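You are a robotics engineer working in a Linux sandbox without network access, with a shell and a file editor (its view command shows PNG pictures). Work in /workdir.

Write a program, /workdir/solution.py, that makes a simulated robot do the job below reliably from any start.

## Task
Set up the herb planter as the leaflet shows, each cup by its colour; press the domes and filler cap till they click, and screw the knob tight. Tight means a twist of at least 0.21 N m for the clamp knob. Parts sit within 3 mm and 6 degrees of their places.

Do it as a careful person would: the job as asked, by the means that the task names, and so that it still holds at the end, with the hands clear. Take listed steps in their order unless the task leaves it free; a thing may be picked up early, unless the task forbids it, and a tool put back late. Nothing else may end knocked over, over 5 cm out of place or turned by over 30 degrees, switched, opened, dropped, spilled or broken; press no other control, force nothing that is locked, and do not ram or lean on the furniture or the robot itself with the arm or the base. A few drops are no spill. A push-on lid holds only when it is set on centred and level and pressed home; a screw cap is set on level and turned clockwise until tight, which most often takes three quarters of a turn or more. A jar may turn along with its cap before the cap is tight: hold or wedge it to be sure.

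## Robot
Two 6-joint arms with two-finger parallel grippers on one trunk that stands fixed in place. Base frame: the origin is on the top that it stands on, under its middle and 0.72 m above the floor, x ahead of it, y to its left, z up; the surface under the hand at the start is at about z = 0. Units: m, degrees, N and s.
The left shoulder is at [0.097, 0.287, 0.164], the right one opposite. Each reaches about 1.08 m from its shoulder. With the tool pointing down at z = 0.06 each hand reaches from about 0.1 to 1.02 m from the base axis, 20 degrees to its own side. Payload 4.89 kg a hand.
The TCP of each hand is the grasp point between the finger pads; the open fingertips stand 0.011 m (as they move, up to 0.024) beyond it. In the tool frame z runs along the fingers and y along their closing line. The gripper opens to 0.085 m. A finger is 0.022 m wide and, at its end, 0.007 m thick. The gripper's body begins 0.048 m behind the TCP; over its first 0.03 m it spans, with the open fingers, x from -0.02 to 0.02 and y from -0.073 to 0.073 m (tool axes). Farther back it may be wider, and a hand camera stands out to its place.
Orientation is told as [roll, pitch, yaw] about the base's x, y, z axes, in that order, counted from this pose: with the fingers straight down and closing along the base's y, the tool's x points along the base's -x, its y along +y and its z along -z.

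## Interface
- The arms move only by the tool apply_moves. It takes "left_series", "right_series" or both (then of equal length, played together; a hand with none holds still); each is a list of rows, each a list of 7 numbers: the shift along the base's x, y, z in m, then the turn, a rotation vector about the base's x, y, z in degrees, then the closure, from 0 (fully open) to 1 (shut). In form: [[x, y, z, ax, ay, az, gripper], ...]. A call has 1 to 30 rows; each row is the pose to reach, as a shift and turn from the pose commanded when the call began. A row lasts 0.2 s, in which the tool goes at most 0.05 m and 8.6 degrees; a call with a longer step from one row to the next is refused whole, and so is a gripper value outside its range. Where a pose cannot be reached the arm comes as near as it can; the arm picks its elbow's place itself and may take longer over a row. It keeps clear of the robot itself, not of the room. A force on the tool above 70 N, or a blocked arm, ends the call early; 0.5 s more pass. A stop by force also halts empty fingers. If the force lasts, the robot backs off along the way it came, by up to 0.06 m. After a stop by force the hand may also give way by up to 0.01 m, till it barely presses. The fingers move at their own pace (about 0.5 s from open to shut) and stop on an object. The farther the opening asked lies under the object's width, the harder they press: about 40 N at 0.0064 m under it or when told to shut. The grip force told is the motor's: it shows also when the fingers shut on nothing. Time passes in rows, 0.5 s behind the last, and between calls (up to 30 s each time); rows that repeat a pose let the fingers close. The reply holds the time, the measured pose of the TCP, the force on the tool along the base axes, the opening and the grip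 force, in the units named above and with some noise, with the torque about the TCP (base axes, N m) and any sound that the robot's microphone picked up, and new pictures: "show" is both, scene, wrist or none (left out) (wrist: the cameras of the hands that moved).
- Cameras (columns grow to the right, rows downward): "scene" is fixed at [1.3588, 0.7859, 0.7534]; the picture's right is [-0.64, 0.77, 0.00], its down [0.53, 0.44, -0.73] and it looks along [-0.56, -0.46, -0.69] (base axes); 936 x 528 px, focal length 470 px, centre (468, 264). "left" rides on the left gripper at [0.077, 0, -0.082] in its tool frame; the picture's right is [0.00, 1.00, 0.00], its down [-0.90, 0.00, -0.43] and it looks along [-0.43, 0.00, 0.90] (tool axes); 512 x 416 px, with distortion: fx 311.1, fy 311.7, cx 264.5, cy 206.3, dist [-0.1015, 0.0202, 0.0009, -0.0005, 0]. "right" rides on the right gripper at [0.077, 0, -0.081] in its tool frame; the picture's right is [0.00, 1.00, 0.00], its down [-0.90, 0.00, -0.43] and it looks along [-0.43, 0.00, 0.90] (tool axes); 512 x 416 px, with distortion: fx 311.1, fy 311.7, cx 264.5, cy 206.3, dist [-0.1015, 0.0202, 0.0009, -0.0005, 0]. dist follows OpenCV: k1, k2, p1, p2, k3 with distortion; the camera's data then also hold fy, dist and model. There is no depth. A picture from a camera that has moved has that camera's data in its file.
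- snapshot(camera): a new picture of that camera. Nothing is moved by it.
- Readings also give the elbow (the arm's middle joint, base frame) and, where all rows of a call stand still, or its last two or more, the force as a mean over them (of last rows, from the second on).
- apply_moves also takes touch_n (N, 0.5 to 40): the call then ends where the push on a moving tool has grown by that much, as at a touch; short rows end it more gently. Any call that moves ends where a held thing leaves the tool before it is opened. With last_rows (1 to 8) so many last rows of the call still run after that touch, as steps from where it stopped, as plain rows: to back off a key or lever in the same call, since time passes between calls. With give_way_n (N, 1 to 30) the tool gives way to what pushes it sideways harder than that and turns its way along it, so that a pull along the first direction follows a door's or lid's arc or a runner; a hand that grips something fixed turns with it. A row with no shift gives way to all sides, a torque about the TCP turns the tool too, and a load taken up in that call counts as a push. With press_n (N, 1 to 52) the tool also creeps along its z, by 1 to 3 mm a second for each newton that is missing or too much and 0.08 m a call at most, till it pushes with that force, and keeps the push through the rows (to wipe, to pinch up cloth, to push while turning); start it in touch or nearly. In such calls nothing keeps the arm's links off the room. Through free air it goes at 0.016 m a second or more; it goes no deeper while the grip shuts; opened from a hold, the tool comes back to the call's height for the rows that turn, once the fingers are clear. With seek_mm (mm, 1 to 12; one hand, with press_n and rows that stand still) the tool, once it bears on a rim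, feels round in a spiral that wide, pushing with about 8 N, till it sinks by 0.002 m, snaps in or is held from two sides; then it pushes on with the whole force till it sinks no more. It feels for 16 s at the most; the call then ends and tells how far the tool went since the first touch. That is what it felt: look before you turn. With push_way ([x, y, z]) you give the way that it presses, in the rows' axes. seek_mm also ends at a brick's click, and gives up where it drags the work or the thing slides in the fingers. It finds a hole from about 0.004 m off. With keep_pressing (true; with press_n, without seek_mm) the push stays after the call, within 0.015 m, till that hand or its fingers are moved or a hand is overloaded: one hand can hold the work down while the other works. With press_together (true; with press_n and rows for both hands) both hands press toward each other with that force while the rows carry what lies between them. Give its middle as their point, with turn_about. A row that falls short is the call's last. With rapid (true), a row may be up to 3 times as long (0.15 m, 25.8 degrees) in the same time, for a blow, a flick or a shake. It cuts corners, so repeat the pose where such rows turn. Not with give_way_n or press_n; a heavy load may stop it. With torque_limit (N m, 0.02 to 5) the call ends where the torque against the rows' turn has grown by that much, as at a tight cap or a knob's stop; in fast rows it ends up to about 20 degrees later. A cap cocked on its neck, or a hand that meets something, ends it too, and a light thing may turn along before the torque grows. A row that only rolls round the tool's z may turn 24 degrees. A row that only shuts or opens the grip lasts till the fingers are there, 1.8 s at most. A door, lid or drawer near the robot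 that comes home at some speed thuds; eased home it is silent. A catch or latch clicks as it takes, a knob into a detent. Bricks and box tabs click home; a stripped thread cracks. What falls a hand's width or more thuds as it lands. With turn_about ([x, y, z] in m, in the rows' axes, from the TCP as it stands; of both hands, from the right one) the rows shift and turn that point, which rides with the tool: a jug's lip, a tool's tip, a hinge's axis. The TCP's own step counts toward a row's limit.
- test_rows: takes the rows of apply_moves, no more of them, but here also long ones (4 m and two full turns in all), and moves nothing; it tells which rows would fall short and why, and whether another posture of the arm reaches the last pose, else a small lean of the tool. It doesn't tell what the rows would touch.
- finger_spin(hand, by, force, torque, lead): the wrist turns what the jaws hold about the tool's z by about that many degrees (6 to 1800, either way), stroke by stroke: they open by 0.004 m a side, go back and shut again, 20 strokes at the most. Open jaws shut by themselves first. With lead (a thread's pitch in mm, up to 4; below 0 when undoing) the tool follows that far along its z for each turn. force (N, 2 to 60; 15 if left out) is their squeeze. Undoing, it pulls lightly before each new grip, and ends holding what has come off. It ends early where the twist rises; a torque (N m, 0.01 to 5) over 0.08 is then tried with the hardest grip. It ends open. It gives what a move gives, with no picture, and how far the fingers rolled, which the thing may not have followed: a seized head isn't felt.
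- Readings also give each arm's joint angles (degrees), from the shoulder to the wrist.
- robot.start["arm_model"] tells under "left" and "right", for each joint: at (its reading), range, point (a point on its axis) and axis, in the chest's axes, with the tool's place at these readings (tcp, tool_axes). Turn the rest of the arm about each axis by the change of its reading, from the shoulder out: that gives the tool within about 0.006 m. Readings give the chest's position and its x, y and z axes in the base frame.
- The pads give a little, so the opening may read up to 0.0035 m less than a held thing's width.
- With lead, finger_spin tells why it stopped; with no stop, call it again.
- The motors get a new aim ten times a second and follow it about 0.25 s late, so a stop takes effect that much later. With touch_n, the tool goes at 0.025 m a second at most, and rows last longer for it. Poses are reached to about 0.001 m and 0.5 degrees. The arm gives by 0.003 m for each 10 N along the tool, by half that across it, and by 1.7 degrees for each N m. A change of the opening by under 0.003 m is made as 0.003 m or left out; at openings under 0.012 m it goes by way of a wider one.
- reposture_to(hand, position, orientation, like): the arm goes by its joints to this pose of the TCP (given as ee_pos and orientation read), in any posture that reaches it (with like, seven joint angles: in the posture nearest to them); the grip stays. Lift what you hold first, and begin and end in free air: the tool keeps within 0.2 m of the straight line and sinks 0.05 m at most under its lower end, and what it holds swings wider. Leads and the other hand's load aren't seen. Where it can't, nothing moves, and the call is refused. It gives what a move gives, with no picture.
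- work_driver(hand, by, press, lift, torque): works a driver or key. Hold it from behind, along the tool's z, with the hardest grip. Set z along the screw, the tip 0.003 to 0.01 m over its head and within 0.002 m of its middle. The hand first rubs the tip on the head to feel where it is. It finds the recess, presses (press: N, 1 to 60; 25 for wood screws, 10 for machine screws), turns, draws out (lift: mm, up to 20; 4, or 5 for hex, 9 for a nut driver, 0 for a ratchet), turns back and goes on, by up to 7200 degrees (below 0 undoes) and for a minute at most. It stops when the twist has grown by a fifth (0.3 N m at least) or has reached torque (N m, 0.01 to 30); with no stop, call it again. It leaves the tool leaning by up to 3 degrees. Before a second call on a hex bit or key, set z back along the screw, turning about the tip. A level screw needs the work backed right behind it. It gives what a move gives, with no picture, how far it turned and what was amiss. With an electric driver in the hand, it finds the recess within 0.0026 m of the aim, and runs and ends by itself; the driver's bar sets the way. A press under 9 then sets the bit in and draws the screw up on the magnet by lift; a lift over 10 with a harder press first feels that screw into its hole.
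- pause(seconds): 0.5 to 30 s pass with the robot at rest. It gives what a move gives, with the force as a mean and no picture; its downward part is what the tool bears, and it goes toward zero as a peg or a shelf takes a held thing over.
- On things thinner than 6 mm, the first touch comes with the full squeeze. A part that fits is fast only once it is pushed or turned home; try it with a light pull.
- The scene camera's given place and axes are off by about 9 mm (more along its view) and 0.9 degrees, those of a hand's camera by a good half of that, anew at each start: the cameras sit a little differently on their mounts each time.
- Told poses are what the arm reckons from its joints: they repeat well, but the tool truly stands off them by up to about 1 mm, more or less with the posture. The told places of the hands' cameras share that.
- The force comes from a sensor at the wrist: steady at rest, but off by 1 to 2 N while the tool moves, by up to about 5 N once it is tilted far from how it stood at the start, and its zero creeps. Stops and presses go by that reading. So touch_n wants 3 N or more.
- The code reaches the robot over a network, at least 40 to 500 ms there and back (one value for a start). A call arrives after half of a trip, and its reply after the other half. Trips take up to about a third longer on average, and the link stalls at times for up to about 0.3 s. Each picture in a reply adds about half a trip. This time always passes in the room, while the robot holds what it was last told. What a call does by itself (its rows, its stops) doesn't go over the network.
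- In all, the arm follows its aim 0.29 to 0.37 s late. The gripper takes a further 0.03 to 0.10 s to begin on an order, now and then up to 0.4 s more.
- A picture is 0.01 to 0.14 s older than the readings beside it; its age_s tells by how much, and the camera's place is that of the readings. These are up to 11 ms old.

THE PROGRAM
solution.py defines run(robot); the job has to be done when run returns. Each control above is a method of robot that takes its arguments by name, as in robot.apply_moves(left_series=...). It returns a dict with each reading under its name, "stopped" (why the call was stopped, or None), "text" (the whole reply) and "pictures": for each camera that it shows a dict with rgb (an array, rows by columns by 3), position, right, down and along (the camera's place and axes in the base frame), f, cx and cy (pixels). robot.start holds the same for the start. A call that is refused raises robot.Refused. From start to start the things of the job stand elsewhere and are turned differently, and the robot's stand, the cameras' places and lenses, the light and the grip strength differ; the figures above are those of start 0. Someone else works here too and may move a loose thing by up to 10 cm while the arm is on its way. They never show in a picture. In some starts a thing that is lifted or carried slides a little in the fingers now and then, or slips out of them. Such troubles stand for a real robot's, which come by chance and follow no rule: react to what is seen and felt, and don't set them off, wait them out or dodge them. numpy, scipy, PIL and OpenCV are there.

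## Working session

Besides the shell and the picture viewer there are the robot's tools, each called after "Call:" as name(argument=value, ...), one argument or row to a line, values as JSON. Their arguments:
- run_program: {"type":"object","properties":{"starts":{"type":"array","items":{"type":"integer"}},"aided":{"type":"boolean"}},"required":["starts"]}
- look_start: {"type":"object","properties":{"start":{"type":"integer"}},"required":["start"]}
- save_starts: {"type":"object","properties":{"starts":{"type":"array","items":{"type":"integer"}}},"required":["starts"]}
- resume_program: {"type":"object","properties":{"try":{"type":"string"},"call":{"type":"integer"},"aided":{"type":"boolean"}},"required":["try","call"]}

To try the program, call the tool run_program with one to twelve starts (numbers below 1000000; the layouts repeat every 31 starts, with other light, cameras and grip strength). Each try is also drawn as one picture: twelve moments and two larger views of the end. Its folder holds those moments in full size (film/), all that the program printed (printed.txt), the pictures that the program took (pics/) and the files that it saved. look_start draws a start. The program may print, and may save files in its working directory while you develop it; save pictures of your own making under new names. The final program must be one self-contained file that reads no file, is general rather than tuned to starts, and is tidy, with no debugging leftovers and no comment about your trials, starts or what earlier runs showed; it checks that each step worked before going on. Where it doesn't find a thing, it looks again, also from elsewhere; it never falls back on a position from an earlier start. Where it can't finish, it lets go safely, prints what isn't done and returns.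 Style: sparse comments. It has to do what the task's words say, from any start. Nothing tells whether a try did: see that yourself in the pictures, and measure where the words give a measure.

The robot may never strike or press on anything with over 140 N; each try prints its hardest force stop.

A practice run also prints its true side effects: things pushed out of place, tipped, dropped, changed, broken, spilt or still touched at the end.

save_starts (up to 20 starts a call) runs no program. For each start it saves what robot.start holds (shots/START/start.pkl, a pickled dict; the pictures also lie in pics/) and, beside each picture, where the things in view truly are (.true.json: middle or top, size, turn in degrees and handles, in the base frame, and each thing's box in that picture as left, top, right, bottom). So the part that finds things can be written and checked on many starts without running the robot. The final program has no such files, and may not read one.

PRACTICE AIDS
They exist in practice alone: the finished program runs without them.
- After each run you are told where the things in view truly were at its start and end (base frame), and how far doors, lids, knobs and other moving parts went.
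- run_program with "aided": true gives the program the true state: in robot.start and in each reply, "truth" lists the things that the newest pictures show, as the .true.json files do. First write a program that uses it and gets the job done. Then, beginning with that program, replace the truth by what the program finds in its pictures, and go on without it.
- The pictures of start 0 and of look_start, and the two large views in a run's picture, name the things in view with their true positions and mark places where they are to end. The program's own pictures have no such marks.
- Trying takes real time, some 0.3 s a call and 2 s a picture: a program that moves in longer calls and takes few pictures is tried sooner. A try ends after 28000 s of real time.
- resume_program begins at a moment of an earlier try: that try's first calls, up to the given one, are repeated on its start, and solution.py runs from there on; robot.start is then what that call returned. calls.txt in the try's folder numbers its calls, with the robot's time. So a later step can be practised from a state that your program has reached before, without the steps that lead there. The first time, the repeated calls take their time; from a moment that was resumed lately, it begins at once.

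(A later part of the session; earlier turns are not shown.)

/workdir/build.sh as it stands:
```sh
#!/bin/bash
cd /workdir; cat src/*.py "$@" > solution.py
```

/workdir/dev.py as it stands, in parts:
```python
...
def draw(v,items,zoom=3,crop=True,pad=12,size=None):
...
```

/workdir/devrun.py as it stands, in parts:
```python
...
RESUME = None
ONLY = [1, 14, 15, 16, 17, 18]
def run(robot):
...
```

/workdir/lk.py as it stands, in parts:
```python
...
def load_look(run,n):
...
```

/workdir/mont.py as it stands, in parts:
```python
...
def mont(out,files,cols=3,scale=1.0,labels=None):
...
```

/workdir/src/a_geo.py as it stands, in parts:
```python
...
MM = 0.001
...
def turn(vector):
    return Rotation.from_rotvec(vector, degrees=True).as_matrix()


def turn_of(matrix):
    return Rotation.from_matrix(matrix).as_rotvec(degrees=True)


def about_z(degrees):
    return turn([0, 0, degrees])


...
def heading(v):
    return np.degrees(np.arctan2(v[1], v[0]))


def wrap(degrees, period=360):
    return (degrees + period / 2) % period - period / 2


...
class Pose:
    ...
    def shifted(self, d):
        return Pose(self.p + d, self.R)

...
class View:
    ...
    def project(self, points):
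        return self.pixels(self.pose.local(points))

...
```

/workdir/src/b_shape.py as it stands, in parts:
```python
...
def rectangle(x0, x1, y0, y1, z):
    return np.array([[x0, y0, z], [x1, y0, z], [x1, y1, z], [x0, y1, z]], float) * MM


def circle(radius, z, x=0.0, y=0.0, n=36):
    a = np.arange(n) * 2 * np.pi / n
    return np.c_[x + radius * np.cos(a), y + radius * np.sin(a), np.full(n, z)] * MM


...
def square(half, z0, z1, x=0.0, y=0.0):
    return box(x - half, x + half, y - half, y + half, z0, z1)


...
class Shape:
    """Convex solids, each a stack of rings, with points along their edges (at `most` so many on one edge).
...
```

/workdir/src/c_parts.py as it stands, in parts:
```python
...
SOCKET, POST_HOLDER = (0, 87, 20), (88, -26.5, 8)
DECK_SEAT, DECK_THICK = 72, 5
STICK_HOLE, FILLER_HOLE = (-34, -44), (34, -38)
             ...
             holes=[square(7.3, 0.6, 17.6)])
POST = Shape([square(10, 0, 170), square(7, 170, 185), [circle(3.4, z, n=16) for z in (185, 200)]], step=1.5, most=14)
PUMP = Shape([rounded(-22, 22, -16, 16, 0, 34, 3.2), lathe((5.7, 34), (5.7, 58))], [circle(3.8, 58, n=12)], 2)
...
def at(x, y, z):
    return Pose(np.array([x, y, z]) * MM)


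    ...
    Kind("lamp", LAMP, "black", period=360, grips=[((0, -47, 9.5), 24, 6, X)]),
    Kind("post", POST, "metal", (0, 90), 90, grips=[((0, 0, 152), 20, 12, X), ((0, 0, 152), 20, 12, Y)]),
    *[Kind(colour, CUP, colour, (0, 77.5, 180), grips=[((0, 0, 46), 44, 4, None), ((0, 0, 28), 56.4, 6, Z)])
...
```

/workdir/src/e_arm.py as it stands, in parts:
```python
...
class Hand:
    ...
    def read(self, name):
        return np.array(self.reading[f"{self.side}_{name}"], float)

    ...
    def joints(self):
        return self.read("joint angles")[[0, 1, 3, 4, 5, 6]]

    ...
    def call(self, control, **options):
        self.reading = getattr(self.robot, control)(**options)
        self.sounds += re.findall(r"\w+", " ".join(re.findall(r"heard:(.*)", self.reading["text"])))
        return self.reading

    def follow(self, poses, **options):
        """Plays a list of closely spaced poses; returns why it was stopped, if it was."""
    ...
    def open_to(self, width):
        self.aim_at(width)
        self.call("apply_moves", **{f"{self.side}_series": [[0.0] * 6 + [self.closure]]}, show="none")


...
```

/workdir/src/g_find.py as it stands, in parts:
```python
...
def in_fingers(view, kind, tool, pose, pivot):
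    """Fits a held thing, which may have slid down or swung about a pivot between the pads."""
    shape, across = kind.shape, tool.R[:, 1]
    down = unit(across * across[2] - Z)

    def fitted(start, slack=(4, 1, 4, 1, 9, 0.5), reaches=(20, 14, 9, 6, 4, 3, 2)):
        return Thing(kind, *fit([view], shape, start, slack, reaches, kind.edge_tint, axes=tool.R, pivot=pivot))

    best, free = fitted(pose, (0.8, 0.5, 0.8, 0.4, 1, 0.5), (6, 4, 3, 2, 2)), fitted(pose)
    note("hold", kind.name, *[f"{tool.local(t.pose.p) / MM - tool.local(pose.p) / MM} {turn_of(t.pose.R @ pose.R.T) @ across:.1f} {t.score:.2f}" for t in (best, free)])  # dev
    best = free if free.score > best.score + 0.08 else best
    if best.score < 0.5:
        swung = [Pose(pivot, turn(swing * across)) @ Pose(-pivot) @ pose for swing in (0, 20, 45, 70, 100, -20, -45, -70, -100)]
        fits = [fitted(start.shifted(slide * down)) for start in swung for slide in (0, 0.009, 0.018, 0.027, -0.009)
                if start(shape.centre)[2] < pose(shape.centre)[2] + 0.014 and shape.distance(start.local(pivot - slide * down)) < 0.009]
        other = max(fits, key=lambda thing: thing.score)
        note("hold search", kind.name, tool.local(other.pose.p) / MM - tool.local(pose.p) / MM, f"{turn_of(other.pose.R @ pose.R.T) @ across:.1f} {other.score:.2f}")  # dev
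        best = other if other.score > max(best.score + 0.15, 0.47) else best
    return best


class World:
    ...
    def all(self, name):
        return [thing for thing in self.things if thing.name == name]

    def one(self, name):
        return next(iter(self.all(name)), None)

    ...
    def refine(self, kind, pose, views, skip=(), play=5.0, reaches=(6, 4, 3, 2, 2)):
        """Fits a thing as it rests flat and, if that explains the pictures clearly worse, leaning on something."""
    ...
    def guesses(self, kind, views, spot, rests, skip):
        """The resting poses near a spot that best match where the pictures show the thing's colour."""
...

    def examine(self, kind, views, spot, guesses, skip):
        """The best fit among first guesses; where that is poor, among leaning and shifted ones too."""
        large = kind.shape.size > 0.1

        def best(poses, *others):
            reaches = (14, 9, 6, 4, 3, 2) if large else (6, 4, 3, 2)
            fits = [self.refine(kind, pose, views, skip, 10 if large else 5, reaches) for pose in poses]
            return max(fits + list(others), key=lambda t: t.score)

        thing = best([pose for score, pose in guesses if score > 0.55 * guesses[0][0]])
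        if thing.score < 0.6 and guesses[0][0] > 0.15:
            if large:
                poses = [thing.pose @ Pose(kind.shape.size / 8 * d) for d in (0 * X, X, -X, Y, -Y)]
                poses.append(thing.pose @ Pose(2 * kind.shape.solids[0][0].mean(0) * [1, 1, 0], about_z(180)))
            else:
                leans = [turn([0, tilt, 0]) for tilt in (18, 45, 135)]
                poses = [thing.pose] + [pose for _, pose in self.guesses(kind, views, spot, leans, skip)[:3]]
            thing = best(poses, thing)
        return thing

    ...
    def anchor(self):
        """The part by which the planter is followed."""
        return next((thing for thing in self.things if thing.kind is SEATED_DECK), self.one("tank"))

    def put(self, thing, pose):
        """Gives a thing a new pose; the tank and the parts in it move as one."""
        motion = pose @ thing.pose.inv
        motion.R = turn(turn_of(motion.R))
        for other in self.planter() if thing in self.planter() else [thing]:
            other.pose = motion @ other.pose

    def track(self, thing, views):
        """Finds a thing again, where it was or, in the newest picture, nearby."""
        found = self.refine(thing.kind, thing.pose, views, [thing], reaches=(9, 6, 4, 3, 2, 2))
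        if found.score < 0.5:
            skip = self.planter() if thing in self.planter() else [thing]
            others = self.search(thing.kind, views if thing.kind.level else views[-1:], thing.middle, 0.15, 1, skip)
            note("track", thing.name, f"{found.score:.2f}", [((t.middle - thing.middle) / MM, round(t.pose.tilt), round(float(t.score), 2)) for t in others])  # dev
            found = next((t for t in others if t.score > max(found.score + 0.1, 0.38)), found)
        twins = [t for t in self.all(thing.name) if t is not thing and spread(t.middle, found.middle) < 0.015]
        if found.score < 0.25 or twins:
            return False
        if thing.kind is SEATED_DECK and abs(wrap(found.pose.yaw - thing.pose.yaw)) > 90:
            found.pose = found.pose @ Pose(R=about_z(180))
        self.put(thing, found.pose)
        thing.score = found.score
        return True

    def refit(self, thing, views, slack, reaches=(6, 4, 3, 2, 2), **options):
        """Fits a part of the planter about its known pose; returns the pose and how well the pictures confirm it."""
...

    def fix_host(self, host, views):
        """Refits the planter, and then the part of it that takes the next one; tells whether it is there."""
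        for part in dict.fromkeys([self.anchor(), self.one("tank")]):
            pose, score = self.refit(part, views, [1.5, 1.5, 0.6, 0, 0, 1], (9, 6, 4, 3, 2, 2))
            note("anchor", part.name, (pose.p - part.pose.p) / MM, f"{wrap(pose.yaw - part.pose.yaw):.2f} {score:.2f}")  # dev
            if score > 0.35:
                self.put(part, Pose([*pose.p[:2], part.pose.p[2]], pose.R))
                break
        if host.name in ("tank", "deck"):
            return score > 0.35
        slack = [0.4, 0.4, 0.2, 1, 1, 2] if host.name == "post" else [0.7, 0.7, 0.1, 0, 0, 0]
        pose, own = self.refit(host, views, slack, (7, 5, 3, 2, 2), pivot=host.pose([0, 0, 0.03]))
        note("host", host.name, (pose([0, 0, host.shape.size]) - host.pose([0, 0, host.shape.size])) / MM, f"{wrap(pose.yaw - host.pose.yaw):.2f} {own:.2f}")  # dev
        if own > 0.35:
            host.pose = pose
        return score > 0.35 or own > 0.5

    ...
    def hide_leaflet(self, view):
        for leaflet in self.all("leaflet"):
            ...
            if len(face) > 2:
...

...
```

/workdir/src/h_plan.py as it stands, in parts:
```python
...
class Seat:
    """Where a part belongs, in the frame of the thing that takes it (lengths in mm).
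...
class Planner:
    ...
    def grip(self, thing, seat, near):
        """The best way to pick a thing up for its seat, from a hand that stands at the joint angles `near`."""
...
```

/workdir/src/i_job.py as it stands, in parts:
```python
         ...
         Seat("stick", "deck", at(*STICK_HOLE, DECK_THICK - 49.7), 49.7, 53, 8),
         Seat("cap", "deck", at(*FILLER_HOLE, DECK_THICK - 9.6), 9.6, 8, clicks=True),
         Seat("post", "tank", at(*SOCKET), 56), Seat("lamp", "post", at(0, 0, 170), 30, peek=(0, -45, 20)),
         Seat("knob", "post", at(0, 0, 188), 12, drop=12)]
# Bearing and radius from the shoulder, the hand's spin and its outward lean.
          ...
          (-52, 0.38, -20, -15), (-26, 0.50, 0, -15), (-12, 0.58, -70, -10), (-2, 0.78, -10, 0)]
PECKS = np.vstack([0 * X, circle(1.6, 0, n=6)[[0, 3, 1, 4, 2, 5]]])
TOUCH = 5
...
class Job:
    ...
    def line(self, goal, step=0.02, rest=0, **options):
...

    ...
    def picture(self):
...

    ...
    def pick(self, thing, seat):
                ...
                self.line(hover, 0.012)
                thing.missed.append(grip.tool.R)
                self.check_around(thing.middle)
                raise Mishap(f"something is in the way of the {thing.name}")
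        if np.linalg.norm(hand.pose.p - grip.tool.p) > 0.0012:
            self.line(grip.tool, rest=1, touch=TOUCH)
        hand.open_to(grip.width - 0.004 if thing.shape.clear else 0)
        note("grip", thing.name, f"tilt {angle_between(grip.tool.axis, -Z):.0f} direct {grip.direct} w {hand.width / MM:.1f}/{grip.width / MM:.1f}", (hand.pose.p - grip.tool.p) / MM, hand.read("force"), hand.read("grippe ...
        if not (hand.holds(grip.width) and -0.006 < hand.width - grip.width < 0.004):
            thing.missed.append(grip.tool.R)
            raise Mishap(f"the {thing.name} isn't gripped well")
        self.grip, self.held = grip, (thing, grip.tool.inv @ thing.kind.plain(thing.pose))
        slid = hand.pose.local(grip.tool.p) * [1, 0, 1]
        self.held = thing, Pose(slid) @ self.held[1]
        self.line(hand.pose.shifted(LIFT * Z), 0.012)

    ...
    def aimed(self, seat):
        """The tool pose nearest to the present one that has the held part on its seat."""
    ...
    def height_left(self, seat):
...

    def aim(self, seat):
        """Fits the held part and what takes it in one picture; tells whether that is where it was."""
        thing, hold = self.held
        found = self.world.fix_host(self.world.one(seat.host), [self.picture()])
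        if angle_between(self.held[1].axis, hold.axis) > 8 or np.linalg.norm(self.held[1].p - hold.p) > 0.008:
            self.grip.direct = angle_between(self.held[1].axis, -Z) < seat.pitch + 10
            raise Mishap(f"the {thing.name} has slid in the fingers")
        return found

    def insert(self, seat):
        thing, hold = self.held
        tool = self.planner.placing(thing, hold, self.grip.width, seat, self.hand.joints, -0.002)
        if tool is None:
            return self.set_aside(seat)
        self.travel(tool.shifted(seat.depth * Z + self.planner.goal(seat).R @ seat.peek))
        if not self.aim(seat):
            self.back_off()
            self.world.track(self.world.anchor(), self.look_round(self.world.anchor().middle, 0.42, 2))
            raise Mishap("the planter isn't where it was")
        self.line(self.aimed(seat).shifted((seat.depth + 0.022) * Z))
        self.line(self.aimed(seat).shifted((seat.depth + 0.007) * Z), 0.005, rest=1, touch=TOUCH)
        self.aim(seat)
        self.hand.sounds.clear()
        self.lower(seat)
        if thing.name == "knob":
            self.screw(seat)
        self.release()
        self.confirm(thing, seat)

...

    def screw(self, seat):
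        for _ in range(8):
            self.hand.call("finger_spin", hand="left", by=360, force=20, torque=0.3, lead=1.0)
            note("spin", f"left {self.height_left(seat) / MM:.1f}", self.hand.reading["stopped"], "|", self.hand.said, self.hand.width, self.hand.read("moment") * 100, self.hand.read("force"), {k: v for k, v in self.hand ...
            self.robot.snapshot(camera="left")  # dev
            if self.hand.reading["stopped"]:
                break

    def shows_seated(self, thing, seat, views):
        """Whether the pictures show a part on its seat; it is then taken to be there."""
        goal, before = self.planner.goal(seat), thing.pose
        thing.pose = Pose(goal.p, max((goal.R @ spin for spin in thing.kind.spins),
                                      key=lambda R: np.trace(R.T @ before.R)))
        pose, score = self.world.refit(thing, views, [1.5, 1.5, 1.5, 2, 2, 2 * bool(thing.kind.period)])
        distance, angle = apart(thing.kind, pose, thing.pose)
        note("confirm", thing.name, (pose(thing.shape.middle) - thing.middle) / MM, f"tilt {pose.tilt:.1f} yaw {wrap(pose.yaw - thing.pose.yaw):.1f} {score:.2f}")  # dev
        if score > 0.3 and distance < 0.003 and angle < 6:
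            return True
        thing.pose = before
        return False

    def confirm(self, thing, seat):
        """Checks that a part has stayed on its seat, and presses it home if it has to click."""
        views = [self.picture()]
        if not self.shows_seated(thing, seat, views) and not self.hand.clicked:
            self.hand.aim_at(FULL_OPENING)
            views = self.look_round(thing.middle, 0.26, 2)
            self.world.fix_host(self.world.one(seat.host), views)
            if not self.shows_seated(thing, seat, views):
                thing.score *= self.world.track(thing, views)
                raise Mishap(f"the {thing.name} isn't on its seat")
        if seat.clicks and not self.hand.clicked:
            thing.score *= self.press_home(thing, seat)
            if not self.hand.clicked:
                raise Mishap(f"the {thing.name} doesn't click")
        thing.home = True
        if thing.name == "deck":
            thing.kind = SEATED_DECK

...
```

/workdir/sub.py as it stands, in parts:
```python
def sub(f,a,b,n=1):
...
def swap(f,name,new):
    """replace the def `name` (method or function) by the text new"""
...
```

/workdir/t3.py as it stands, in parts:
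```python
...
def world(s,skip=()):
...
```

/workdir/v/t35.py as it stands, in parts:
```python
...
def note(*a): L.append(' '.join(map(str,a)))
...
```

View /workdir/v/m.png

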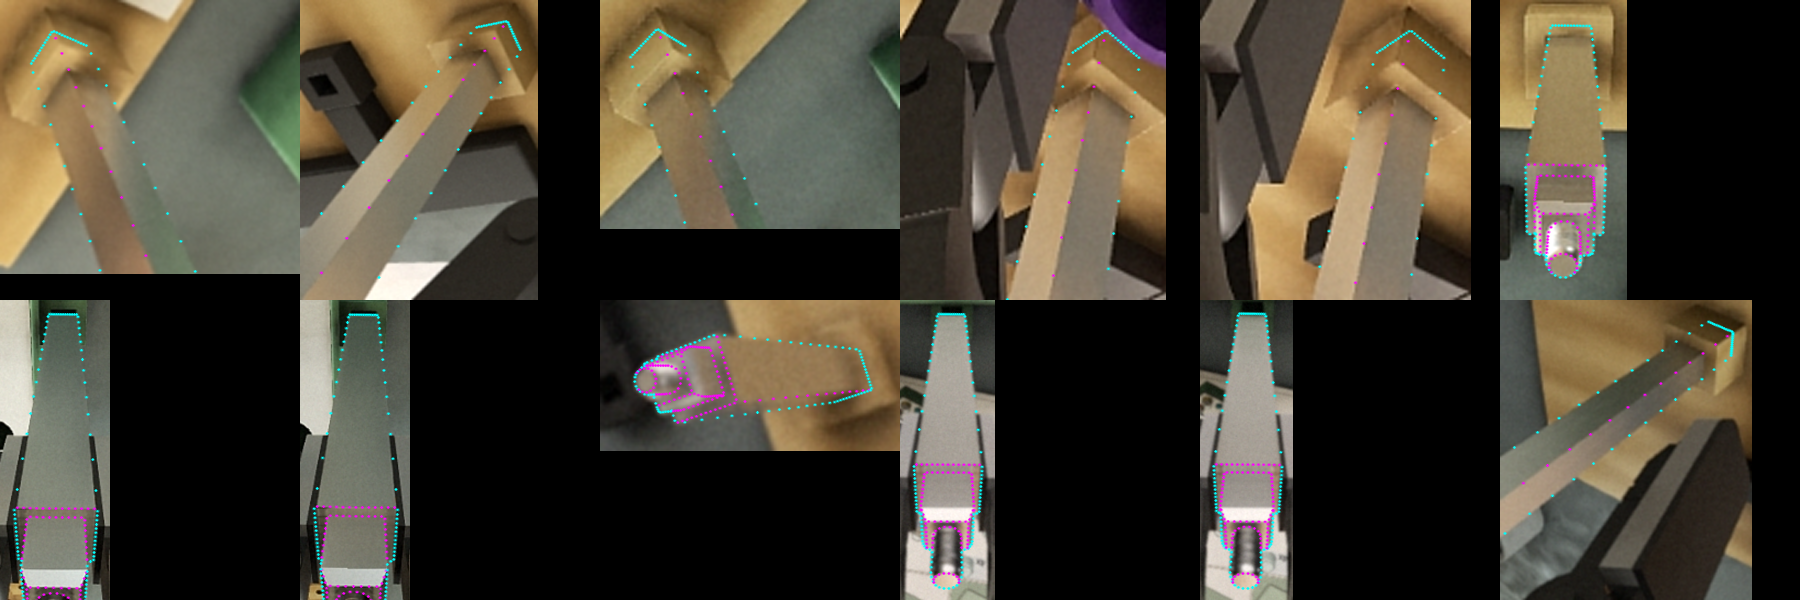

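```bash
cd /workdir && python - <<'E'
from sub import *
sub('c',"POST = Shape([square(10, 0, 170), square(7, 170, 185), [circle(3.4, z, n=16) for z in (185, 200)]], step=1.5, most=14)",
'''POST = Shape([square(10, 0, 170), square(7, 170, 184) + square(5.5, 184, 187)[1:],
              [circle(radius, z, n=16) for radius, z in ((3.8, 187), (3.8, 198.3), (3.1, 199.8))]],
             [rectangle(-7, 7, -7, 7, 184)], step=1.5, most=14)''')
sub('c',"grips=[((0, 0, 152), 20, 12, X), ((0, 0, 152), 20, 12, Y)]","grips=[((0, 0, 148), 20, 12, X), ((0, 0, 148), 20, 12, Y)]")
sub('g',"    best = free if free.score > best.score + 0.08 else best\n","""    shift = np.linalg.norm(view.project(free.pose(shape.outline)) - view.project(best.pose(shape.outline)), axis=1)
    best = free if free.score > best.score + 0.07 and shift.max() > 2.5 else best
""")
swap('g','fix_host','''
    def fix_host(self, seat, views):
        """Refits the planter, and then the part of it that has this seat; tells whether it is there."""
        host = self.one(seat.host)
        for part in dict.fromkeys([self.anchor(), self.one("tank")]):
            pose, score = self.refit(part, views, [1.5, 1.5, 0.6, 0, 0, 1], (9, 6, 4, 3, 2, 2))
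            note("anchor", part.name, (pose.p - part.pose.p) / MM, f"{wrap(pose.yaw - part.pose.yaw):.2f} {score:.2f}")  # dev
            if score > 0.35:
                self.put(part, Pose([*pose.p[:2], part.pose.p[2]], pose.R))
                break
        if host is self.anchor():
            return score > 0.35
        mouth = (host.pose @ seat.place)(seat.depth * Z)
        if host.name == "post":
            pose, own = max((self.refit(host, views, [0.4, 0.4, 0.2, 1, 1, 2], (reach, 6, 4, 3, 2, 2), focus=mouth,
                                        pivot=host.pose(0.02 * Z)) for reach in (6, 11, 18)), key=lambda f: f[1])
        else:
            pose, own = self.refit(host, views, [0.8, 0.8, 0.1, 0, 0, 0], (7, 5, 3, 2, 2),
                                   focus=mouth if host.name == "tank" else None)
        note("host", host.name, ((pose @ seat.place)(seat.depth * Z) - mouth) / MM, f"{wrap(pose.yaw - host.pose.yaw):.2f} {own:.2f}")  # dev
        if own > 0.35:
            host.pose = pose
        return score > 0.35 or own > 0.5
''')
sub('i','self.world.fix_host(self.world.one(seat.host), [self.picture()])','self.world.fix_host(seat, [self.picture()])')
sub('i','self.world.fix_host(self.world.one(seat.host), views)','self.world.fix_host(seat, views)')
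sub('i','''         Seat("cap", "deck", at(*FILLER_HOLE, DECK_THICK - 9.6), 9.6, 8, clicks=True),
         Seat("post", "tank", at(*SOCKET), 56), Seat("lamp", "post", at(0, 0, 170), 30, peek=(0, -45, 20)),
         Seat("knob", "post", at(0, 0, 188), 12, drop=12)]''','''         Seat("cap", "deck", at(*FILLER_HOLE, DECK_THICK - 9.4), 9.4, 8, 1.5, clicks=True),
         Seat("post", "tank", at(*SOCKET), 40, drop=25, peek=(0, -38, 55)),
         Seat("lamp", "post", at(0, 0, 170), 30, peek=(0, -45, 20)),
         Seat("knob", "post", at(0, 0, 188), 12, drop=12)]''')
sub('i','''PECKS = np.vstack([0 * X, circle(1.6, 0, n=6)[[0, 3, 1, 4, 2, 5]]])''','''PECKS = np.vstack([0 * X, circle(1.3, 0, n=5)[[0, 2, 4, 1, 3]], circle(2.5, 0, n=7)[[0, 3, 6, 2, 5, 1, 4]]])''')
sub('i','''        self.line(self.aimed(seat).shifted((seat.depth + 0.007) * Z), 0.005, rest=1, touch=TOUCH)
        self.aim(seat)
''','''        self.line(self.aimed(seat).shifted((seat.depth + 0.007) * Z), 0.005, rest=1, touch=TOUCH)
        if thing.name != "post":
            self.aim(seat)
''')
swap('i','screw','''
    def screw(self, seat):
        hand = self.hand
        for _ in range(8):
            hand.call("finger_spin", hand="left", by=360, force=20, torque=0.25, lead=2.5)
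            note("spin", f"left {self.height_left(seat) / MM:.1f}", hand.reading["stopped"], "|", hand.said, hand.width, hand.read("moment") * 100, hand.read("force"), hand.joints[5], {k: v for k, v in hand.reading.items() if not k.startswith(("left", "right", "chest", "text", "pictures"))})  # dev
            self.robot.snapshot(camera="left")  # dev
            if hand.reading["stopped"]:
                break
        for limit in (0.25, 0.35):
            hand.open_to(0)
            start = hand.pose
            note("gripped", hand.width, hand.read("moment") * 100, hand.read("force"))  # dev
            self.robot.snapshot(camera="left")  # dev
            stopped = hand.follow([start @ Pose(R=about_z(a)) for a in np.arange(0.5, 15.1, 0.5)], torque_limit=limit)
            note("twist", limit, stopped, hand.said, turn_of(start.R.T @ hand.pose.R), hand.read("moment") * 100, hand.read("force"))  # dev
            self.robot.snapshot(camera="left")  # dev
            hand.open_to(0.038)
''')
sub('i','if score > 0.3 and distance < 0.003 and angle < 6:','if score > 0.3 and distance < (0.008 if "post" in (seat.part, seat.host) else 0.003) and angle < 6:')
sub('devrun.py','ONLY = [1, 14, 15, 16, 17, 18]','ONLY = [1, 15, 16, 17, 18]')
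E
./build.sh devrun.py; python -c "import solution"; rm -f log.txt; python v/t35.py post 3 | cut -c1-150; time python tfind.py 13 5 12 19 2>&1 | tail -30
```

```text
start13 105 post [ 0.2 -0.1  0.2] 0.0 0.55 [0.2 0.1 0.3] 0.1 0.76 -> 0.76 0.0s
start13 108 post [-0.1 -0.1  0.4] -0.1 0.79 [-0.  -0.2  0.6] -0.0 0.80 -> 0.79 0.0s
start13 154 post [-0.8  0.2  0.4] -0.4 0.78 [-0.8  0.4  0.4] -0.4 0.78 -> 0.78 0.0s
start19 134 post [ 0.4 -0.1 -0.1] 0.2 0.69 [ 0.4 -0.2 -0. ] 0.2 0.70 -> 0.69 0.0s
start19 137 post [-0.9 -0.  -0.1] -0.3 0.70 [-1.  -0.1  0.1] -0.3 0.69 -> 0.70 0.0s
start19 177 post [-0.4  0.2  0.1] -0.2 0.65 [-2.4  0.2  0. ] -0.8 0.71 -> 0.65 0.0s
_start5 134 post [-1.  -0.3 -0.2] -0.3 0.83 [-1.1 -0.4 -0.3] -0.4 0.84 -> 0.83 0.0s
_start5 137 post [-0.   0.2  0. ] -0.1 0.84 [ 0.   0.2 -0.2] -0.1 0.84 -> 0.84 0.0s
_start5 179 post [ 2.7  0.1 -0.1] 1.0 0.83 [2.9 0.2 0.1] 1.1 0.84 -> 0.83 0.0s
13 dz3.4 28s post0.81
5 dz3.0 30s post0.78 cap:tilt90
12 dz0.6 22s post0.77
19 dz-0.0 34s post0.68 [pump [ 1 -1 -1] t8/11 y-11 0.46]
real	1m55.866s
user	1m53.477s
sys	0m1.169s
```

```bash
cd /workdir && cat > v/t38.py <<'E'
exec(open('lk.py').read().split("if __name__")[0])
np.set_printoptions(precision=1,suppress=True); import time
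def note(*a): pass
for a in sys.argv[1:]:
    run,ns,name=a.split(':'); vs=[]
    for n in ns.split(','):
        v,W,T,held=load_look(run,int(n)); W.hide_leaflet(v); vs.append(v)
        t=min(W.all(name),key=lambda t:np.linalg.norm(v.project(t.middle)-v.centre)); K=t.kind; t0=time.time()
        f=W.refine(K,t.pose,vs,[t],reaches=(9,6,4,3,2,2)); print(run,n,f'refine tilt {f.pose.tilt:.0f} {f.score:.2f}',end=' | ')
        g=W.guesses(K,vs,f.middle,K.rests,[t])
        for sc,p in g:
            o=W.refine(K,p,vs,[t]); print(f'{sc:.2f} t{o.pose.tilt:.0f} h{heading(o.pose.axis):.0f} {o.score:.2f}',end='; ')
        print(f'{time.time()-t0:.1f}s')
E
python v/t38.py 014_start12:73,75:cap 014_start28:73,75:cap 014_start26:90,92:cap 014_start5:311,313:post 014_start5:320,322:post
```

```text
014_start12 73 refine tilt 0 0.67 | 0.56 t180 h180 0.60; 0.55 t0 h-180 0.67; 0.48 t90 h-118 0.65; 0.47 t90 h178 0.46; 0.2s
014_start12 75 refine tilt 0 0.70 | 0.60 t0 h-180 0.71; 0.60 t176 h-58 0.52; 0.52 t90 h-75 0.58; 0.51 t90 h177 0.46; 0.3s
014_start28 73 refine tilt 90 0.78 | 0.58 t180 h-180 0.55; 0.57 t0 h180 0.53; 0.50 t90 h-151 0.57; 0.47 t90 h-52 0.74; 0.2s
014_start28 75 refine tilt 90 0.82 | 0.65 t0 h180 0.63; 0.64 t180 h180 0.56; 0.54 t90 h-152 0.54; 0.53 t90 h153 0.52; 0.3s
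014_start26 90 refine tilt 0 0.85 | 0.52 t0 h-180 0.85; 0.50 t180 h180 0.75; 0.49 t90 h-150 0.60; 0.46 t90 h-104 0.64; 0.2s
014_start26 92 refine tilt 0 0.88 | 0.60 t0 h180 0.88; 0.56 t180 h-180 0.66; 0.56 t90 h-151 0.62; 0.53 t90 h149 0.55; 0.2s
014_start5 311 refine tilt 90 0.19 | 0.44 t90 h-36 0.24; 0.43 t90 h142 0.19; 0.31 t0 h52 0.26; 0.28 t0 h53 0.16; 0.4s
014_start5 313 refine tilt 90 0.38 | 0.42 t90 h114 0.21; 0.33 t89 h-7 0.16; 0.18 t0 h55 0.16; 0.13 t0 h52 0.19; 0.4s
014_start5 320 refine tilt 90 -0.02 | 0.34 t88 h-24 0.10; 0.34 t90 h-67 0.24; 0.31 t0 h54 0.11; 0.24 t0 h53 0.10; 0.3s
014_start5 322 refine tilt 87 0.37 | 0.43 t87 h117 0.33; 0.32 t90 h165 0.27; 0.19 t0 h51 0.19; 0.16 t0 h54 0.23; 0.3s
```

```bash
cd /workdir && python - <<'E'
from sub import *
sub('g','''    def examine(self, kind, views, spot, guesses, skip):''','''    def second_thoughts(self, thing, views, skip):
        """Tries the poses that look much alike: any rest of a squat thing, a lying post shifted or reversed."""
        kind, middle, poses = thing.kind, thing.shape.middle, []
        if kind.shape.size < 0.03 and 0.3 < thing.score < 0.8:
            turns = [about_z(yaw) @ rest for rest in kind.rests for yaw in range(0, 360, 30 if rest[2, 0] ** 2 > 0.5 else 360)]
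            poses = [Pose(thing.middle, R) @ Pose(-middle) for R in turns]
        elif kind.name == "post" and thing.score < 0.6 and thing.pose.tilt > 60:
            poses = [thing.pose @ Pose(middle + shift * Z, turn(flip * X)) @ Pose(-middle)
                     for shift in np.arange(-0.06, 0.061, 0.008) for flip in (0, 180)]
        return max([thing] + [self.refine(kind, pose, views, skip) for pose in poses], key=lambda t: t.score)

    def examine(self, kind, views, spot, guesses, skip):''')
sub('g','''        if thing.score < 0.6 and guesses[0][0] > 0.15:
''','''        thing = self.second_thoughts(thing, views, skip)
        if thing.score < 0.6 and guesses[0][0] > 0.15:
''')
sub('g','''reaches=(9, 6, 4, 3, 2, 2))
        if found.score < 0.5:''','''reaches=(9, 6, 4, 3, 2, 2))
        found = self.second_thoughts(found, views, [thing])
        if found.score < 0.5:''')
E
cat > v/t39.py <<'E'
exec(open('lk.py').read().split("if __name__")[0])
np.set_printoptions(precision=1,suppress=True); import time
ims=[]
for a in sys.argv[1:]:
    run,ns,name=a.split(':'); vs=[]; W=None
    for n in ns.split(','):
        v,W2,T,held=load_look(run,int(n)); W=W or W2; W.hide_leaflet(v); vs.append(v)
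        t=min(W.all(name),key=lambda t:np.linalg.norm(v.project(t.middle)-v.centre)); t0=time.time(); b=t.middle
        ok=W.track(t,vs); print(run,n,ok,(t.middle-b)/MM,f'tilt {t.pose.tilt:.0f} {t.score:.2f} {time.time()-t0:.1f}s'); ims.append(draw(v,[(t.shape,t.pose)],size=300))
mont('v/m.png',ims,6,1,['']*len(ims))
E
python v/t39.py 014_start12:73,75:cap 014_start28:73,75:cap 014_start26:90,92:cap 014_start5:311,313:post 014_start5:320,322:post 014_start5:331,333:post
```

```text
014_start12 73 True [ 0.5 -0.2  2. ] tilt 90 0.76 0.4s
014_start12 75 True [ 0.2 -0.  -0. ] tilt 90 0.82 0.1s
014_start28 73 True [-0.3  0.4  0. ] tilt 90 0.78 0.4s
014_start28 75 True [-0.   0.5 -0.1] tilt 90 0.82 0.1s
014_start26 90 True [0.  0.5 0. ] tilt 0 0.85 0.1s
014_start26 92 True [-0.4  0.2 -0. ] tilt 0 0.88 0.1s
track post 0.27 [(array([-146.6,  -24.9,   -9.5]), 90, 0.79)]
014_start5 311 True [-146.6  -24.9   -9.5] tilt 90 0.79 7.1s
014_start5 313 True [0.3 0.3 0.1] tilt 90 0.75 0.1s
track post -0.00 [(array([ -5.8, -81.1,  -0.2]), 90, 0.74)]
014_start5 320 True [ -5.8 -81.1  -0.2] tilt 90 0.74 9.3s
014_start5 322 True [-0.   0.2 -0. ] tilt 90 0.74 0.1s
014_start5 331 True [-6.7 11.8  0.5] tilt 89 0.71 0.8s
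014_start5 333 True [-0.   0.1  0.6] tilt 89 0.74 0.1s
```

View /workdir/v/m.png

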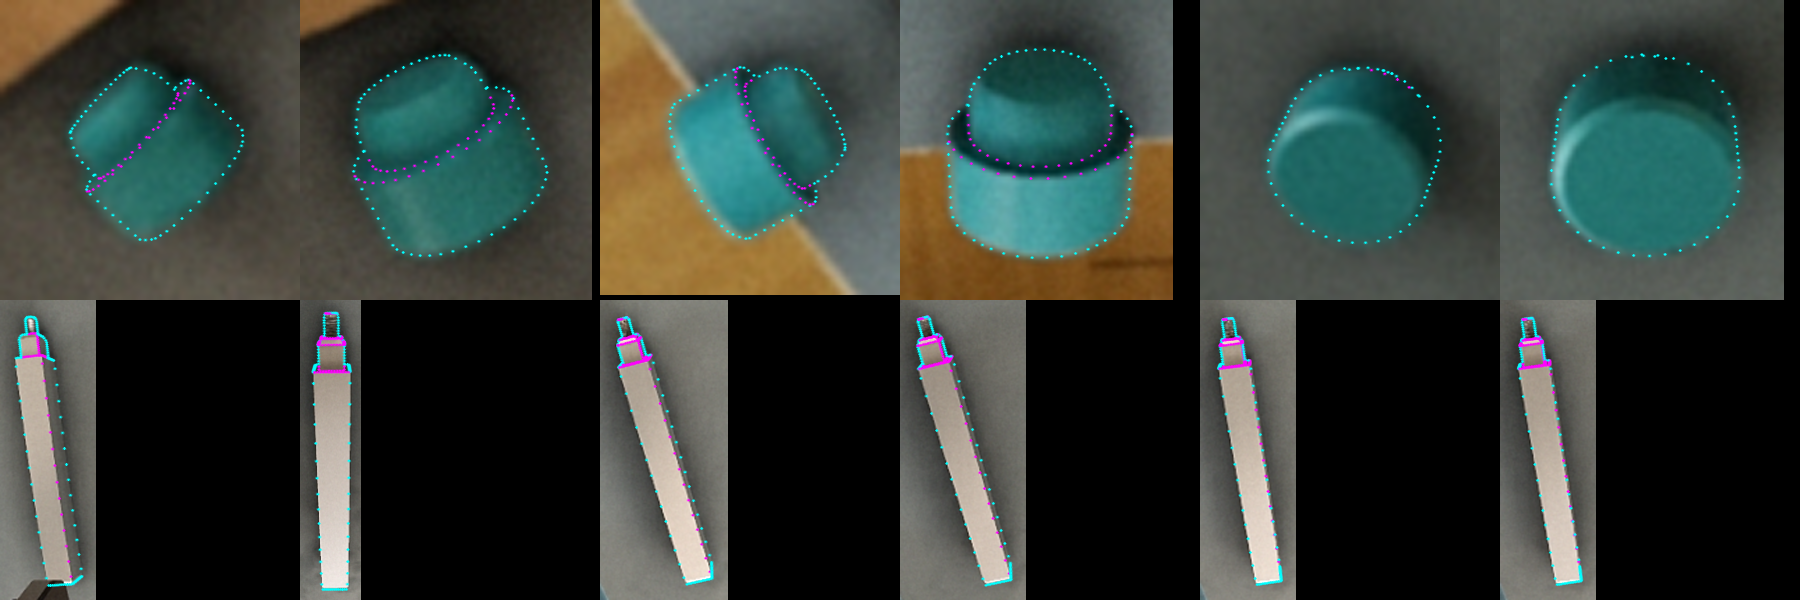

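```bash
cd /workdir && python - <<'E'
from sub import *
sub('i','-0.006 < hand.width - grip.width < 0.004','-0.006 < hand.width - grip.width < 0.002')
E
./build.sh devrun.py; python -c "import solution"; rm -f log.txt
```

```text
(no output)
```

Call:
run_program(
  starts=[13,5,19,26,12,7],
)

```text
start 13: the program ran to its end; ended at 457 s after 194 calls; force stops 0; side effects: none; picture: runs/015_start13/film.png
truly, at the start (base frame, m): planter tank middle [0.566, 0.345, 0.04], turned 37.0 degrees; water pump middle [0.598, 0.126, 0.029], turned -36.0 degrees; planter deck middle [0.339, 0.039, 0.023], turned 55.0 degrees; purple pod cup middle [0.888, 0.524, 0.036], turned 45.0 degrees; seed pellet middle [0.689, 0.183, 0.031], turned -68.0 degrees; yellow pod cup middle [0.667, 0.678, 0.028], turned 23.0 degrees; seed pellet middle [0.895, 0.423, 0.039], turned 45.0 degrees; orange pod cup middle [0.929, 0.607, 0.036], turned 41.0 degrees; seed pellet middle [0.941, 0.47, 0.039], turned 45.0 degrees; blue pod cup middle [0.841, 0.477, 0.036], turned 45.0 degrees; seed pellet middle [1.105, 0.472, 0.031], turned 116.0 degrees; level stick middle [0.723, 0.314, 0.007], turned 134.0 degrees; lamp post middle [0.497, 0.076, 0.108], turned 54.0 degrees; grow lamp middle [0.471, -0.038, 0.017], turned 54.0 degrees; clear dome middle [0.997, 0.656, 0.018], turned 30.0 degrees; clear dome middle [0.779, 0.261, 0.018], turned 29.0 degrees
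truly, at the end (base frame, m): planter tank middle [0.566, 0.345, 0.04], turned 37.0 degrees; water pump middle [0.598, 0.126, 0.029], turned -36.0 degrees; planter deck middle [0.577, 0.331, 0.087], turned 37.0 degrees; purple pod cup middle [0.888, 0.524, 0.036], turned 45.0 degrees; seed pellet middle [0.689, 0.183, 0.031], turned -68.0 degrees; yellow pod cup middle [0.667, 0.678, 0.028], turned 23.0 degrees; seed pellet middle [0.895, 0.423, 0.039], turned 45.0 degrees; orange pod cup middle [0.929, 0.607, 0.036], turned 41.0 degrees; seed pellet middle [0.941, 0.47, 0.039], turned 45.0 degrees; blue pod cup middle [0.841, 0.477, 0.036], turned 45.0 degrees; seed pellet middle [1.105, 0.472, 0.031], turned 116.0 degrees; level stick middle [0.723, 0.314, 0.007], turned 134.0 degrees; lamp post middle [0.524, 0.402, 0.12], turned 127.0 degrees; grow lamp middle [0.562, 0.433, 0.196], turned 127.0 degrees; clear dome middle [0.997, 0.656, 0.018], turned 30.0 degrees; clear dome middle [0.779, 0.261, 0.018], turned 29.0 degrees
Not done: knob

start 5: the program ran to its end; ended at 799 s after 413 calls; force stops 0; side effects: none; picture: runs/015_start5/film.png
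truly, at the start (base frame, m): planter tank middle [0.531, 0.311, 0.04], turned 44.0 degrees; water pump middle [0.95, 0.68, 0.029], turned 143.0 degrees; planter deck middle [0.267, 0.088, 0.023], turned -35.0 degrees; purple pod cup middle [0.852, 0.488, 0.036], turned 45.0 degrees; seed pellet middle [0.787, 0.368, 0.039], turned -15.0 degrees; yellow pod cup middle [0.695, 0.283, 0.028], turned -39.0 degrees; seed pellet middle [0.859, 0.388, 0.039], turned 45.0 degrees; orange pod cup middle [0.899, 0.535, 0.036], turned 45.0 degrees; seed pellet middle [0.906, 0.435, 0.039], turned 45.0 degrees; blue pod cup middle [0.805, 0.442, 0.036], turned 45.0 degrees; seed pellet middle [0.945, 0.297, 0.031], turned 0.0 degrees; level stick middle [0.974, 0.334, 0.012], turned 173.0 degrees; lamp post middle [0.471, 0.051, 0.108], turned 47.0 degrees; grow lamp middle [0.486, -0.075, 0.022], turned 42.0 degrees; clear dome middle [0.834, 0.258, 0.024], turned -60.0 degrees; clear dome middle [0.75, 0.235, 0.018], turned 153.0 degrees
truly, at the end (base frame, m): planter tank middle [0.531, 0.311, 0.04], turned 44.0 degrees; water pump middle [0.95, 0.68, 0.029], turned 143.0 degrees; planter deck middle [0.543, 0.299, 0.087], turned 44.0 degrees; purple pod cup middle [0.852, 0.488, 0.036], turned 45.0 degrees; seed pellet middle [0.787, 0.368, 0.039], turned -15.0 degrees; yellow pod cup middle [0.695, 0.283, 0.028], turned -39.0 degrees; seed pellet middle [0.859, 0.388, 0.039], turned 45.0 degrees; orange pod cup middle [0.899, 0.535, 0.036], turned 45.0 degrees; seed pellet middle [0.906, 0.435, 0.039], turned 45.0 degrees; blue pod cup middle [0.805, 0.442, 0.036], turned 45.0 degrees; seed pellet middle [0.945, 0.297, 0.031], turned 0.0 degrees; level stick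 middle [0.974, 0.334, 0.012], turned 173.0 degrees; lamp post middle [0.483, 0.363, 0.12], turned 134.0 degrees; grow lamp middle [0.518, 0.397, 0.196], turned 134.0 degrees; clear dome middle [0.834, 0.258, 0.024], turned -60.0 degrees; clear dome middle [0.75, 0.235, 0.018], turned 153.0 degrees
Not done: knob

start 19: the program ran to its end; ended at 316 s after 152 calls; force stops 0; side effects: planter knob is still touched; picture: runs/015_start19/film.png
truly, at the start (base frame, m): planter tank middle [0.574, 0.356, 0.04], turned 48.0 degrees; water pump middle [0.927, 0.267, 0.033], turned -83.0 degrees; planter deck middle [0.305, 0.131, 0.023], turned -51.0 degrees; purple pod cup middle [0.888, 0.524, 0.036], turned 45.0 degrees; seed pellet middle [0.66, 0.212, 0.031], turned 121.0 degrees; yellow pod cup middle [0.695, 0.551, 0.018], turned 54.0 degrees; seed pellet middle [0.895, 0.423, 0.039], turned 45.0 degrees; orange pod cup middle [0.719, 0.767, 0.028], turned 70.0 degrees; seed pellet middle [0.941, 0.47, 0.039], turned 45.0 degrees; blue pod cup middle [0.833, 0.451, 0.036], turned -135.0 degrees; seed pellet middle [1.067, 0.398, 0.031], turned 140.0 degrees; level stick middle [0.742, 0.395, 0.007], turned 53.0 degrees; lamp post middle [0.527, 0.07, 0.108], turned 36.0 degrees; grow lamp middle [0.674, 0.08, 0.013], turned 45.0 degrees; clear dome middle [0.707, 0.254, 0.018], turned 8.0 degrees; clear dome middle [1.124, 0.568, 0.018], turned -139.0 degrees
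truly, at the end (base frame, m): planter tank middle [0.574, 0.356, 0.04], turned 49.0 degrees; water pump middle [0.927, 0.267, 0.033], turned -83.0 degrees; planter deck middle [0.586, 0.345, 0.087], turned 49.0 degrees; purple pod cup middle [0.888, 0.524, 0.036], turned 45.0 degrees; seed pellet middle [0.66, 0.212, 0.031], turned 121.0 degrees; yellow pod cup middle [0.695, 0.551, 0.018], turned 54.0 degrees; seed pellet middle [0.895, 0.423, 0.039], turned 45.0 degrees; orange pod cup middle [0.719, 0.767, 0.028], turned 70.0 degrees; seed pellet middle [0.941, 0.47, 0.039], turned 45.0 degrees; blue pod cup middle [0.833, 0.451, 0.036], turned -135.0 degrees; seed pellet middle [1.067, 0.398, 0.031], turned 140.0 degrees; level stick middle [0.742, 0.395, 0.007], turned 53.0 degrees; lamp post middle [0.523, 0.401, 0.12], turned 48.0 degrees; grow lamp middle [0.559, 0.369, 0.197], turned 48.0 degrees; clear dome middle [0.707, 0.254, 0.018], turned 8.0 degrees; clear dome middle [1.124, 0.568, 0.018], turned -139.0 degrees
Not done: knob

start 26: the program ran to its end; ended at 510 s after 161 calls; force stops 0; side effects: none; picture: runs/015_start26/film.png
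truly, at the start (base frame, m): planter tank middle [0.494, 0.333, 0.04], turned 40.0 degrees; water pump middle [0.67, 0.464, 0.037], turned -168.0 degrees; planter deck middle [0.204, 0.096, 0.023], turned -131.0 degrees; purple pod cup middle [0.817, 0.524, 0.036], turned 45.0 degrees; seed pellet middle [0.644, 0.143, 0.031], turned 96.0 degrees; yellow pod cup middle [0.72, 0.387, 0.036], turned 37.0 degrees; seed pellet middle [0.824, 0.423, 0.039], turned 45.0 degrees; orange pod cup middle [0.825, 0.696, 0.028], turned 138.0 degrees; seed pellet middle [0.871, 0.47, 0.039], turned 45.0 degrees; blue pod cup middle [0.77, 0.477, 0.036], turned 45.0 degrees; seed pellet middle [0.806, 0.253, 0.031], turned 12.0 degrees; level stick middle [0.738, 0.263, 0.007], turned 47.0 degrees; lamp post middle [0.415, 0.098, 0.108], turned 52.0 degrees; grow lamp middle [0.384, -0.015, 0.017], turned 52.0 degrees; clear dome middle [0.668, 0.206, 0.018], turned 34.0 degrees; clear dome middle [0.559, 0.525, 0.018], turned -103.0 degrees
truly, at the end (base frame, m): planter tank middle [0.494, 0.333, 0.04], turned 40.0 degrees; water pump middle [0.67, 0.464, 0.037], turned -168.0 degrees; planter deck middle [0.505, 0.319, 0.087], turned 40.0 degrees; purple pod cup middle [0.817, 0.524, 0.036], turned 45.0 degrees; seed pellet middle [0.644, 0.143, 0.031], turned 96.0 degrees; yellow pod cup middle [0.72, 0.387, 0.036], turned 37.0 degrees; seed pellet middle [0.824, 0.423, 0.039], turned 45.0 degrees; orange pod cup middle [0.825, 0.696, 0.028], turned 138.0 degrees; seed pellet middle [0.871, 0.47, 0.039], turned 45.0 degrees; blue pod cup middle [0.77, 0.477, 0.036], turned 45.0 degrees; seed pellet middle [0.806, 0.253, 0.031], turned 12.0 degrees; level stick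 middle [0.738, 0.263, 0.007], turned 47.0 degrees; lamp post middle [0.45, 0.385, 0.12], turned 40.0 degrees; grow lamp middle [0.48, 0.347, 0.198], turned 39.0 degrees; clear dome middle [0.668, 0.206, 0.018], turned 34.0 degrees; clear dome middle [0.559, 0.525, 0.018], turned -103.0 degrees
Done.

start 12: the program ran to its end; ended at 592 s after 200 calls; force stops 0; side effects: none; picture: runs/015_start12/film.png
truly, at the start (base frame, m): planter tank middle [0.524, 0.337, 0.04], turned -121.0 degrees; water pump middle [0.682, 0.447, 0.037], turned 56.0 degrees; planter deck middle [0.259, 0.14, 0.022], turned -57.0 degrees; purple pod cup middle [0.817, 0.524, 0.036], turned 45.0 degrees; seed pellet middle [0.988, 0.581, 0.031], turned -136.0 degrees; yellow pod cup middle [0.742, 0.313, 0.028], turned -53.0 degrees; seed pellet middle [0.824, 0.423, 0.039], turned 45.0 degrees; orange pod cup middle [0.863, 0.57, 0.036], turned 45.0 degrees; seed pellet middle [0.871, 0.47, 0.039], turned 45.0 degrees; blue pod cup middle [0.77, 0.477, 0.036], turned 45.0 degrees; seed pellet middle [0.944, 0.669, 0.031], turned -38.0 degrees; level stick middle [0.62, 0.545, 0.007], turned 103.0 degrees; lamp post middle [0.477, 0.082, 0.108], turned 44.0 degrees; grow lamp middle [0.39, -0.059, 0.017], turned -126.0 degrees; clear dome middle [0.689, 0.147, 0.018], turned -162.0 degrees; clear dome middle [0.813, 0.237, 0.018], turned 96.0 degrees
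truly, at the end (base frame, m): planter tank middle [0.525, 0.337, 0.04], turned -123.0 degrees; water pump middle [0.682, 0.447, 0.037], turned 56.0 degrees; planter deck middle [0.512, 0.346, 0.087], turned -122.0 degrees; purple pod cup middle [0.817, 0.524, 0.036], turned 45.0 degrees; seed pellet middle [0.988, 0.581, 0.031], turned -136.0 degrees; yellow pod cup middle [0.742, 0.313, 0.028], turned -53.0 degrees; seed pellet middle [0.824, 0.423, 0.039], turned 45.0 degrees; orange pod cup middle [0.863, 0.57, 0.036], turned 45.0 degrees; seed pellet middle [0.871, 0.47, 0.039], turned 45.0 degrees; blue pod cup middle [0.77, 0.477, 0.036], turned 45.0 degrees; seed pellet middle [0.944, 0.669, 0.031], turned -38.0 degrees; level stick middle [0.62, 0.545, 0.007], turned 103.0 degrees; lamp post middle [0.585, 0.298, 0.12], turned 57.0 degrees; grow lamp middle [0.625, 0.27, 0.198], turned 56.0 degrees; clear dome middle [0.689, 0.147, 0.018], turned -162.0 degrees; clear dome middle [0.813, 0.237, 0.018], turned 96.0 degrees
Done.

start 7: the program ran to its end; ended at 571 s after 276 calls; force stops 0; side effects: planter knob is still touched; picture: runs/015_start7/film.png
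truly, at the start (base frame, m): planter tank middle [0.522, 0.341, 0.04], turned -40.0 degrees; water pump middle [0.735, 0.559, 0.037], turned -153.0 degrees; planter deck middle [0.326, 0.148, 0.023], turned 39.0 degrees; purple pod cup middle [0.843, 0.544, 0.036], turned 45.0 degrees; seed pellet middle [0.711, 0.231, 0.031], turned -100.0 degrees; yellow pod cup middle [0.75, 0.451, 0.036], turned 45.0 degrees; seed pellet middle [0.85, 0.443, 0.039], turned 45.0 degrees; orange pod cup middle [0.815, 0.835, 0.028], turned -178.0 degrees; seed pellet middle [0.897, 0.49, 0.039], turned 45.0 degrees; blue pod cup middle [0.796, 0.497, 0.036], turned 45.0 degrees; seed pellet middle [0.942, 0.392, 0.039], turned -104.0 degrees; level stick middle [0.73, 0.356, 0.007], turned 44.0 degrees; lamp post middle [0.46, 0.123, 0.108], turned 39.0 degrees; grow lamp middle [0.406, 0.019, 0.017], turned 39.0 degrees; clear dome middle [0.617, 0.141, 0.018], turned -161.0 degrees; clear dome middle [0.719, 0.136, 0.018], turned -26.0 degrees
truly, at the end (base frame, m): planter tank middle [0.522, 0.341, 0.04], turned -40.0 degrees; water pump middle [0.735, 0.559, 0.037], turned -153.0 degrees; planter deck middle [0.51, 0.328, 0.087], turned -40.0 degrees; purple pod cup middle [0.843, 0.544, 0.036], turned 45.0 degrees; seed pellet middle [0.711, 0.231, 0.031], turned -100.0 degrees; yellow pod cup middle [0.75, 0.451, 0.036], turned 45.0 degrees; seed pellet middle [0.85, 0.443, 0.039], turned 45.0 degrees; orange pod cup middle [0.815, 0.835, 0.028], turned -178.0 degrees; seed pellet middle [0.897, 0.49, 0.039], turned 45.0 degrees; blue pod cup middle [0.796, 0.497, 0.036], turned 45.0 degrees; seed pellet middle [0.942, 0.392, 0.039], turned -104.0 degrees; level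 stick middle [0.73, 0.356, 0.007], turned 44.0 degrees; lamp post middle [0.567, 0.396, 0.12], turned 140.0 degrees; grow lamp middle [0.599, 0.433, 0.196], turned 140.0 degrees; clear dome middle [0.617, 0.141, 0.018], turned -161.0 degrees; clear dome middle [0.719, 0.136, 0.018], turned -26.0 degrees
Not done: knob
```

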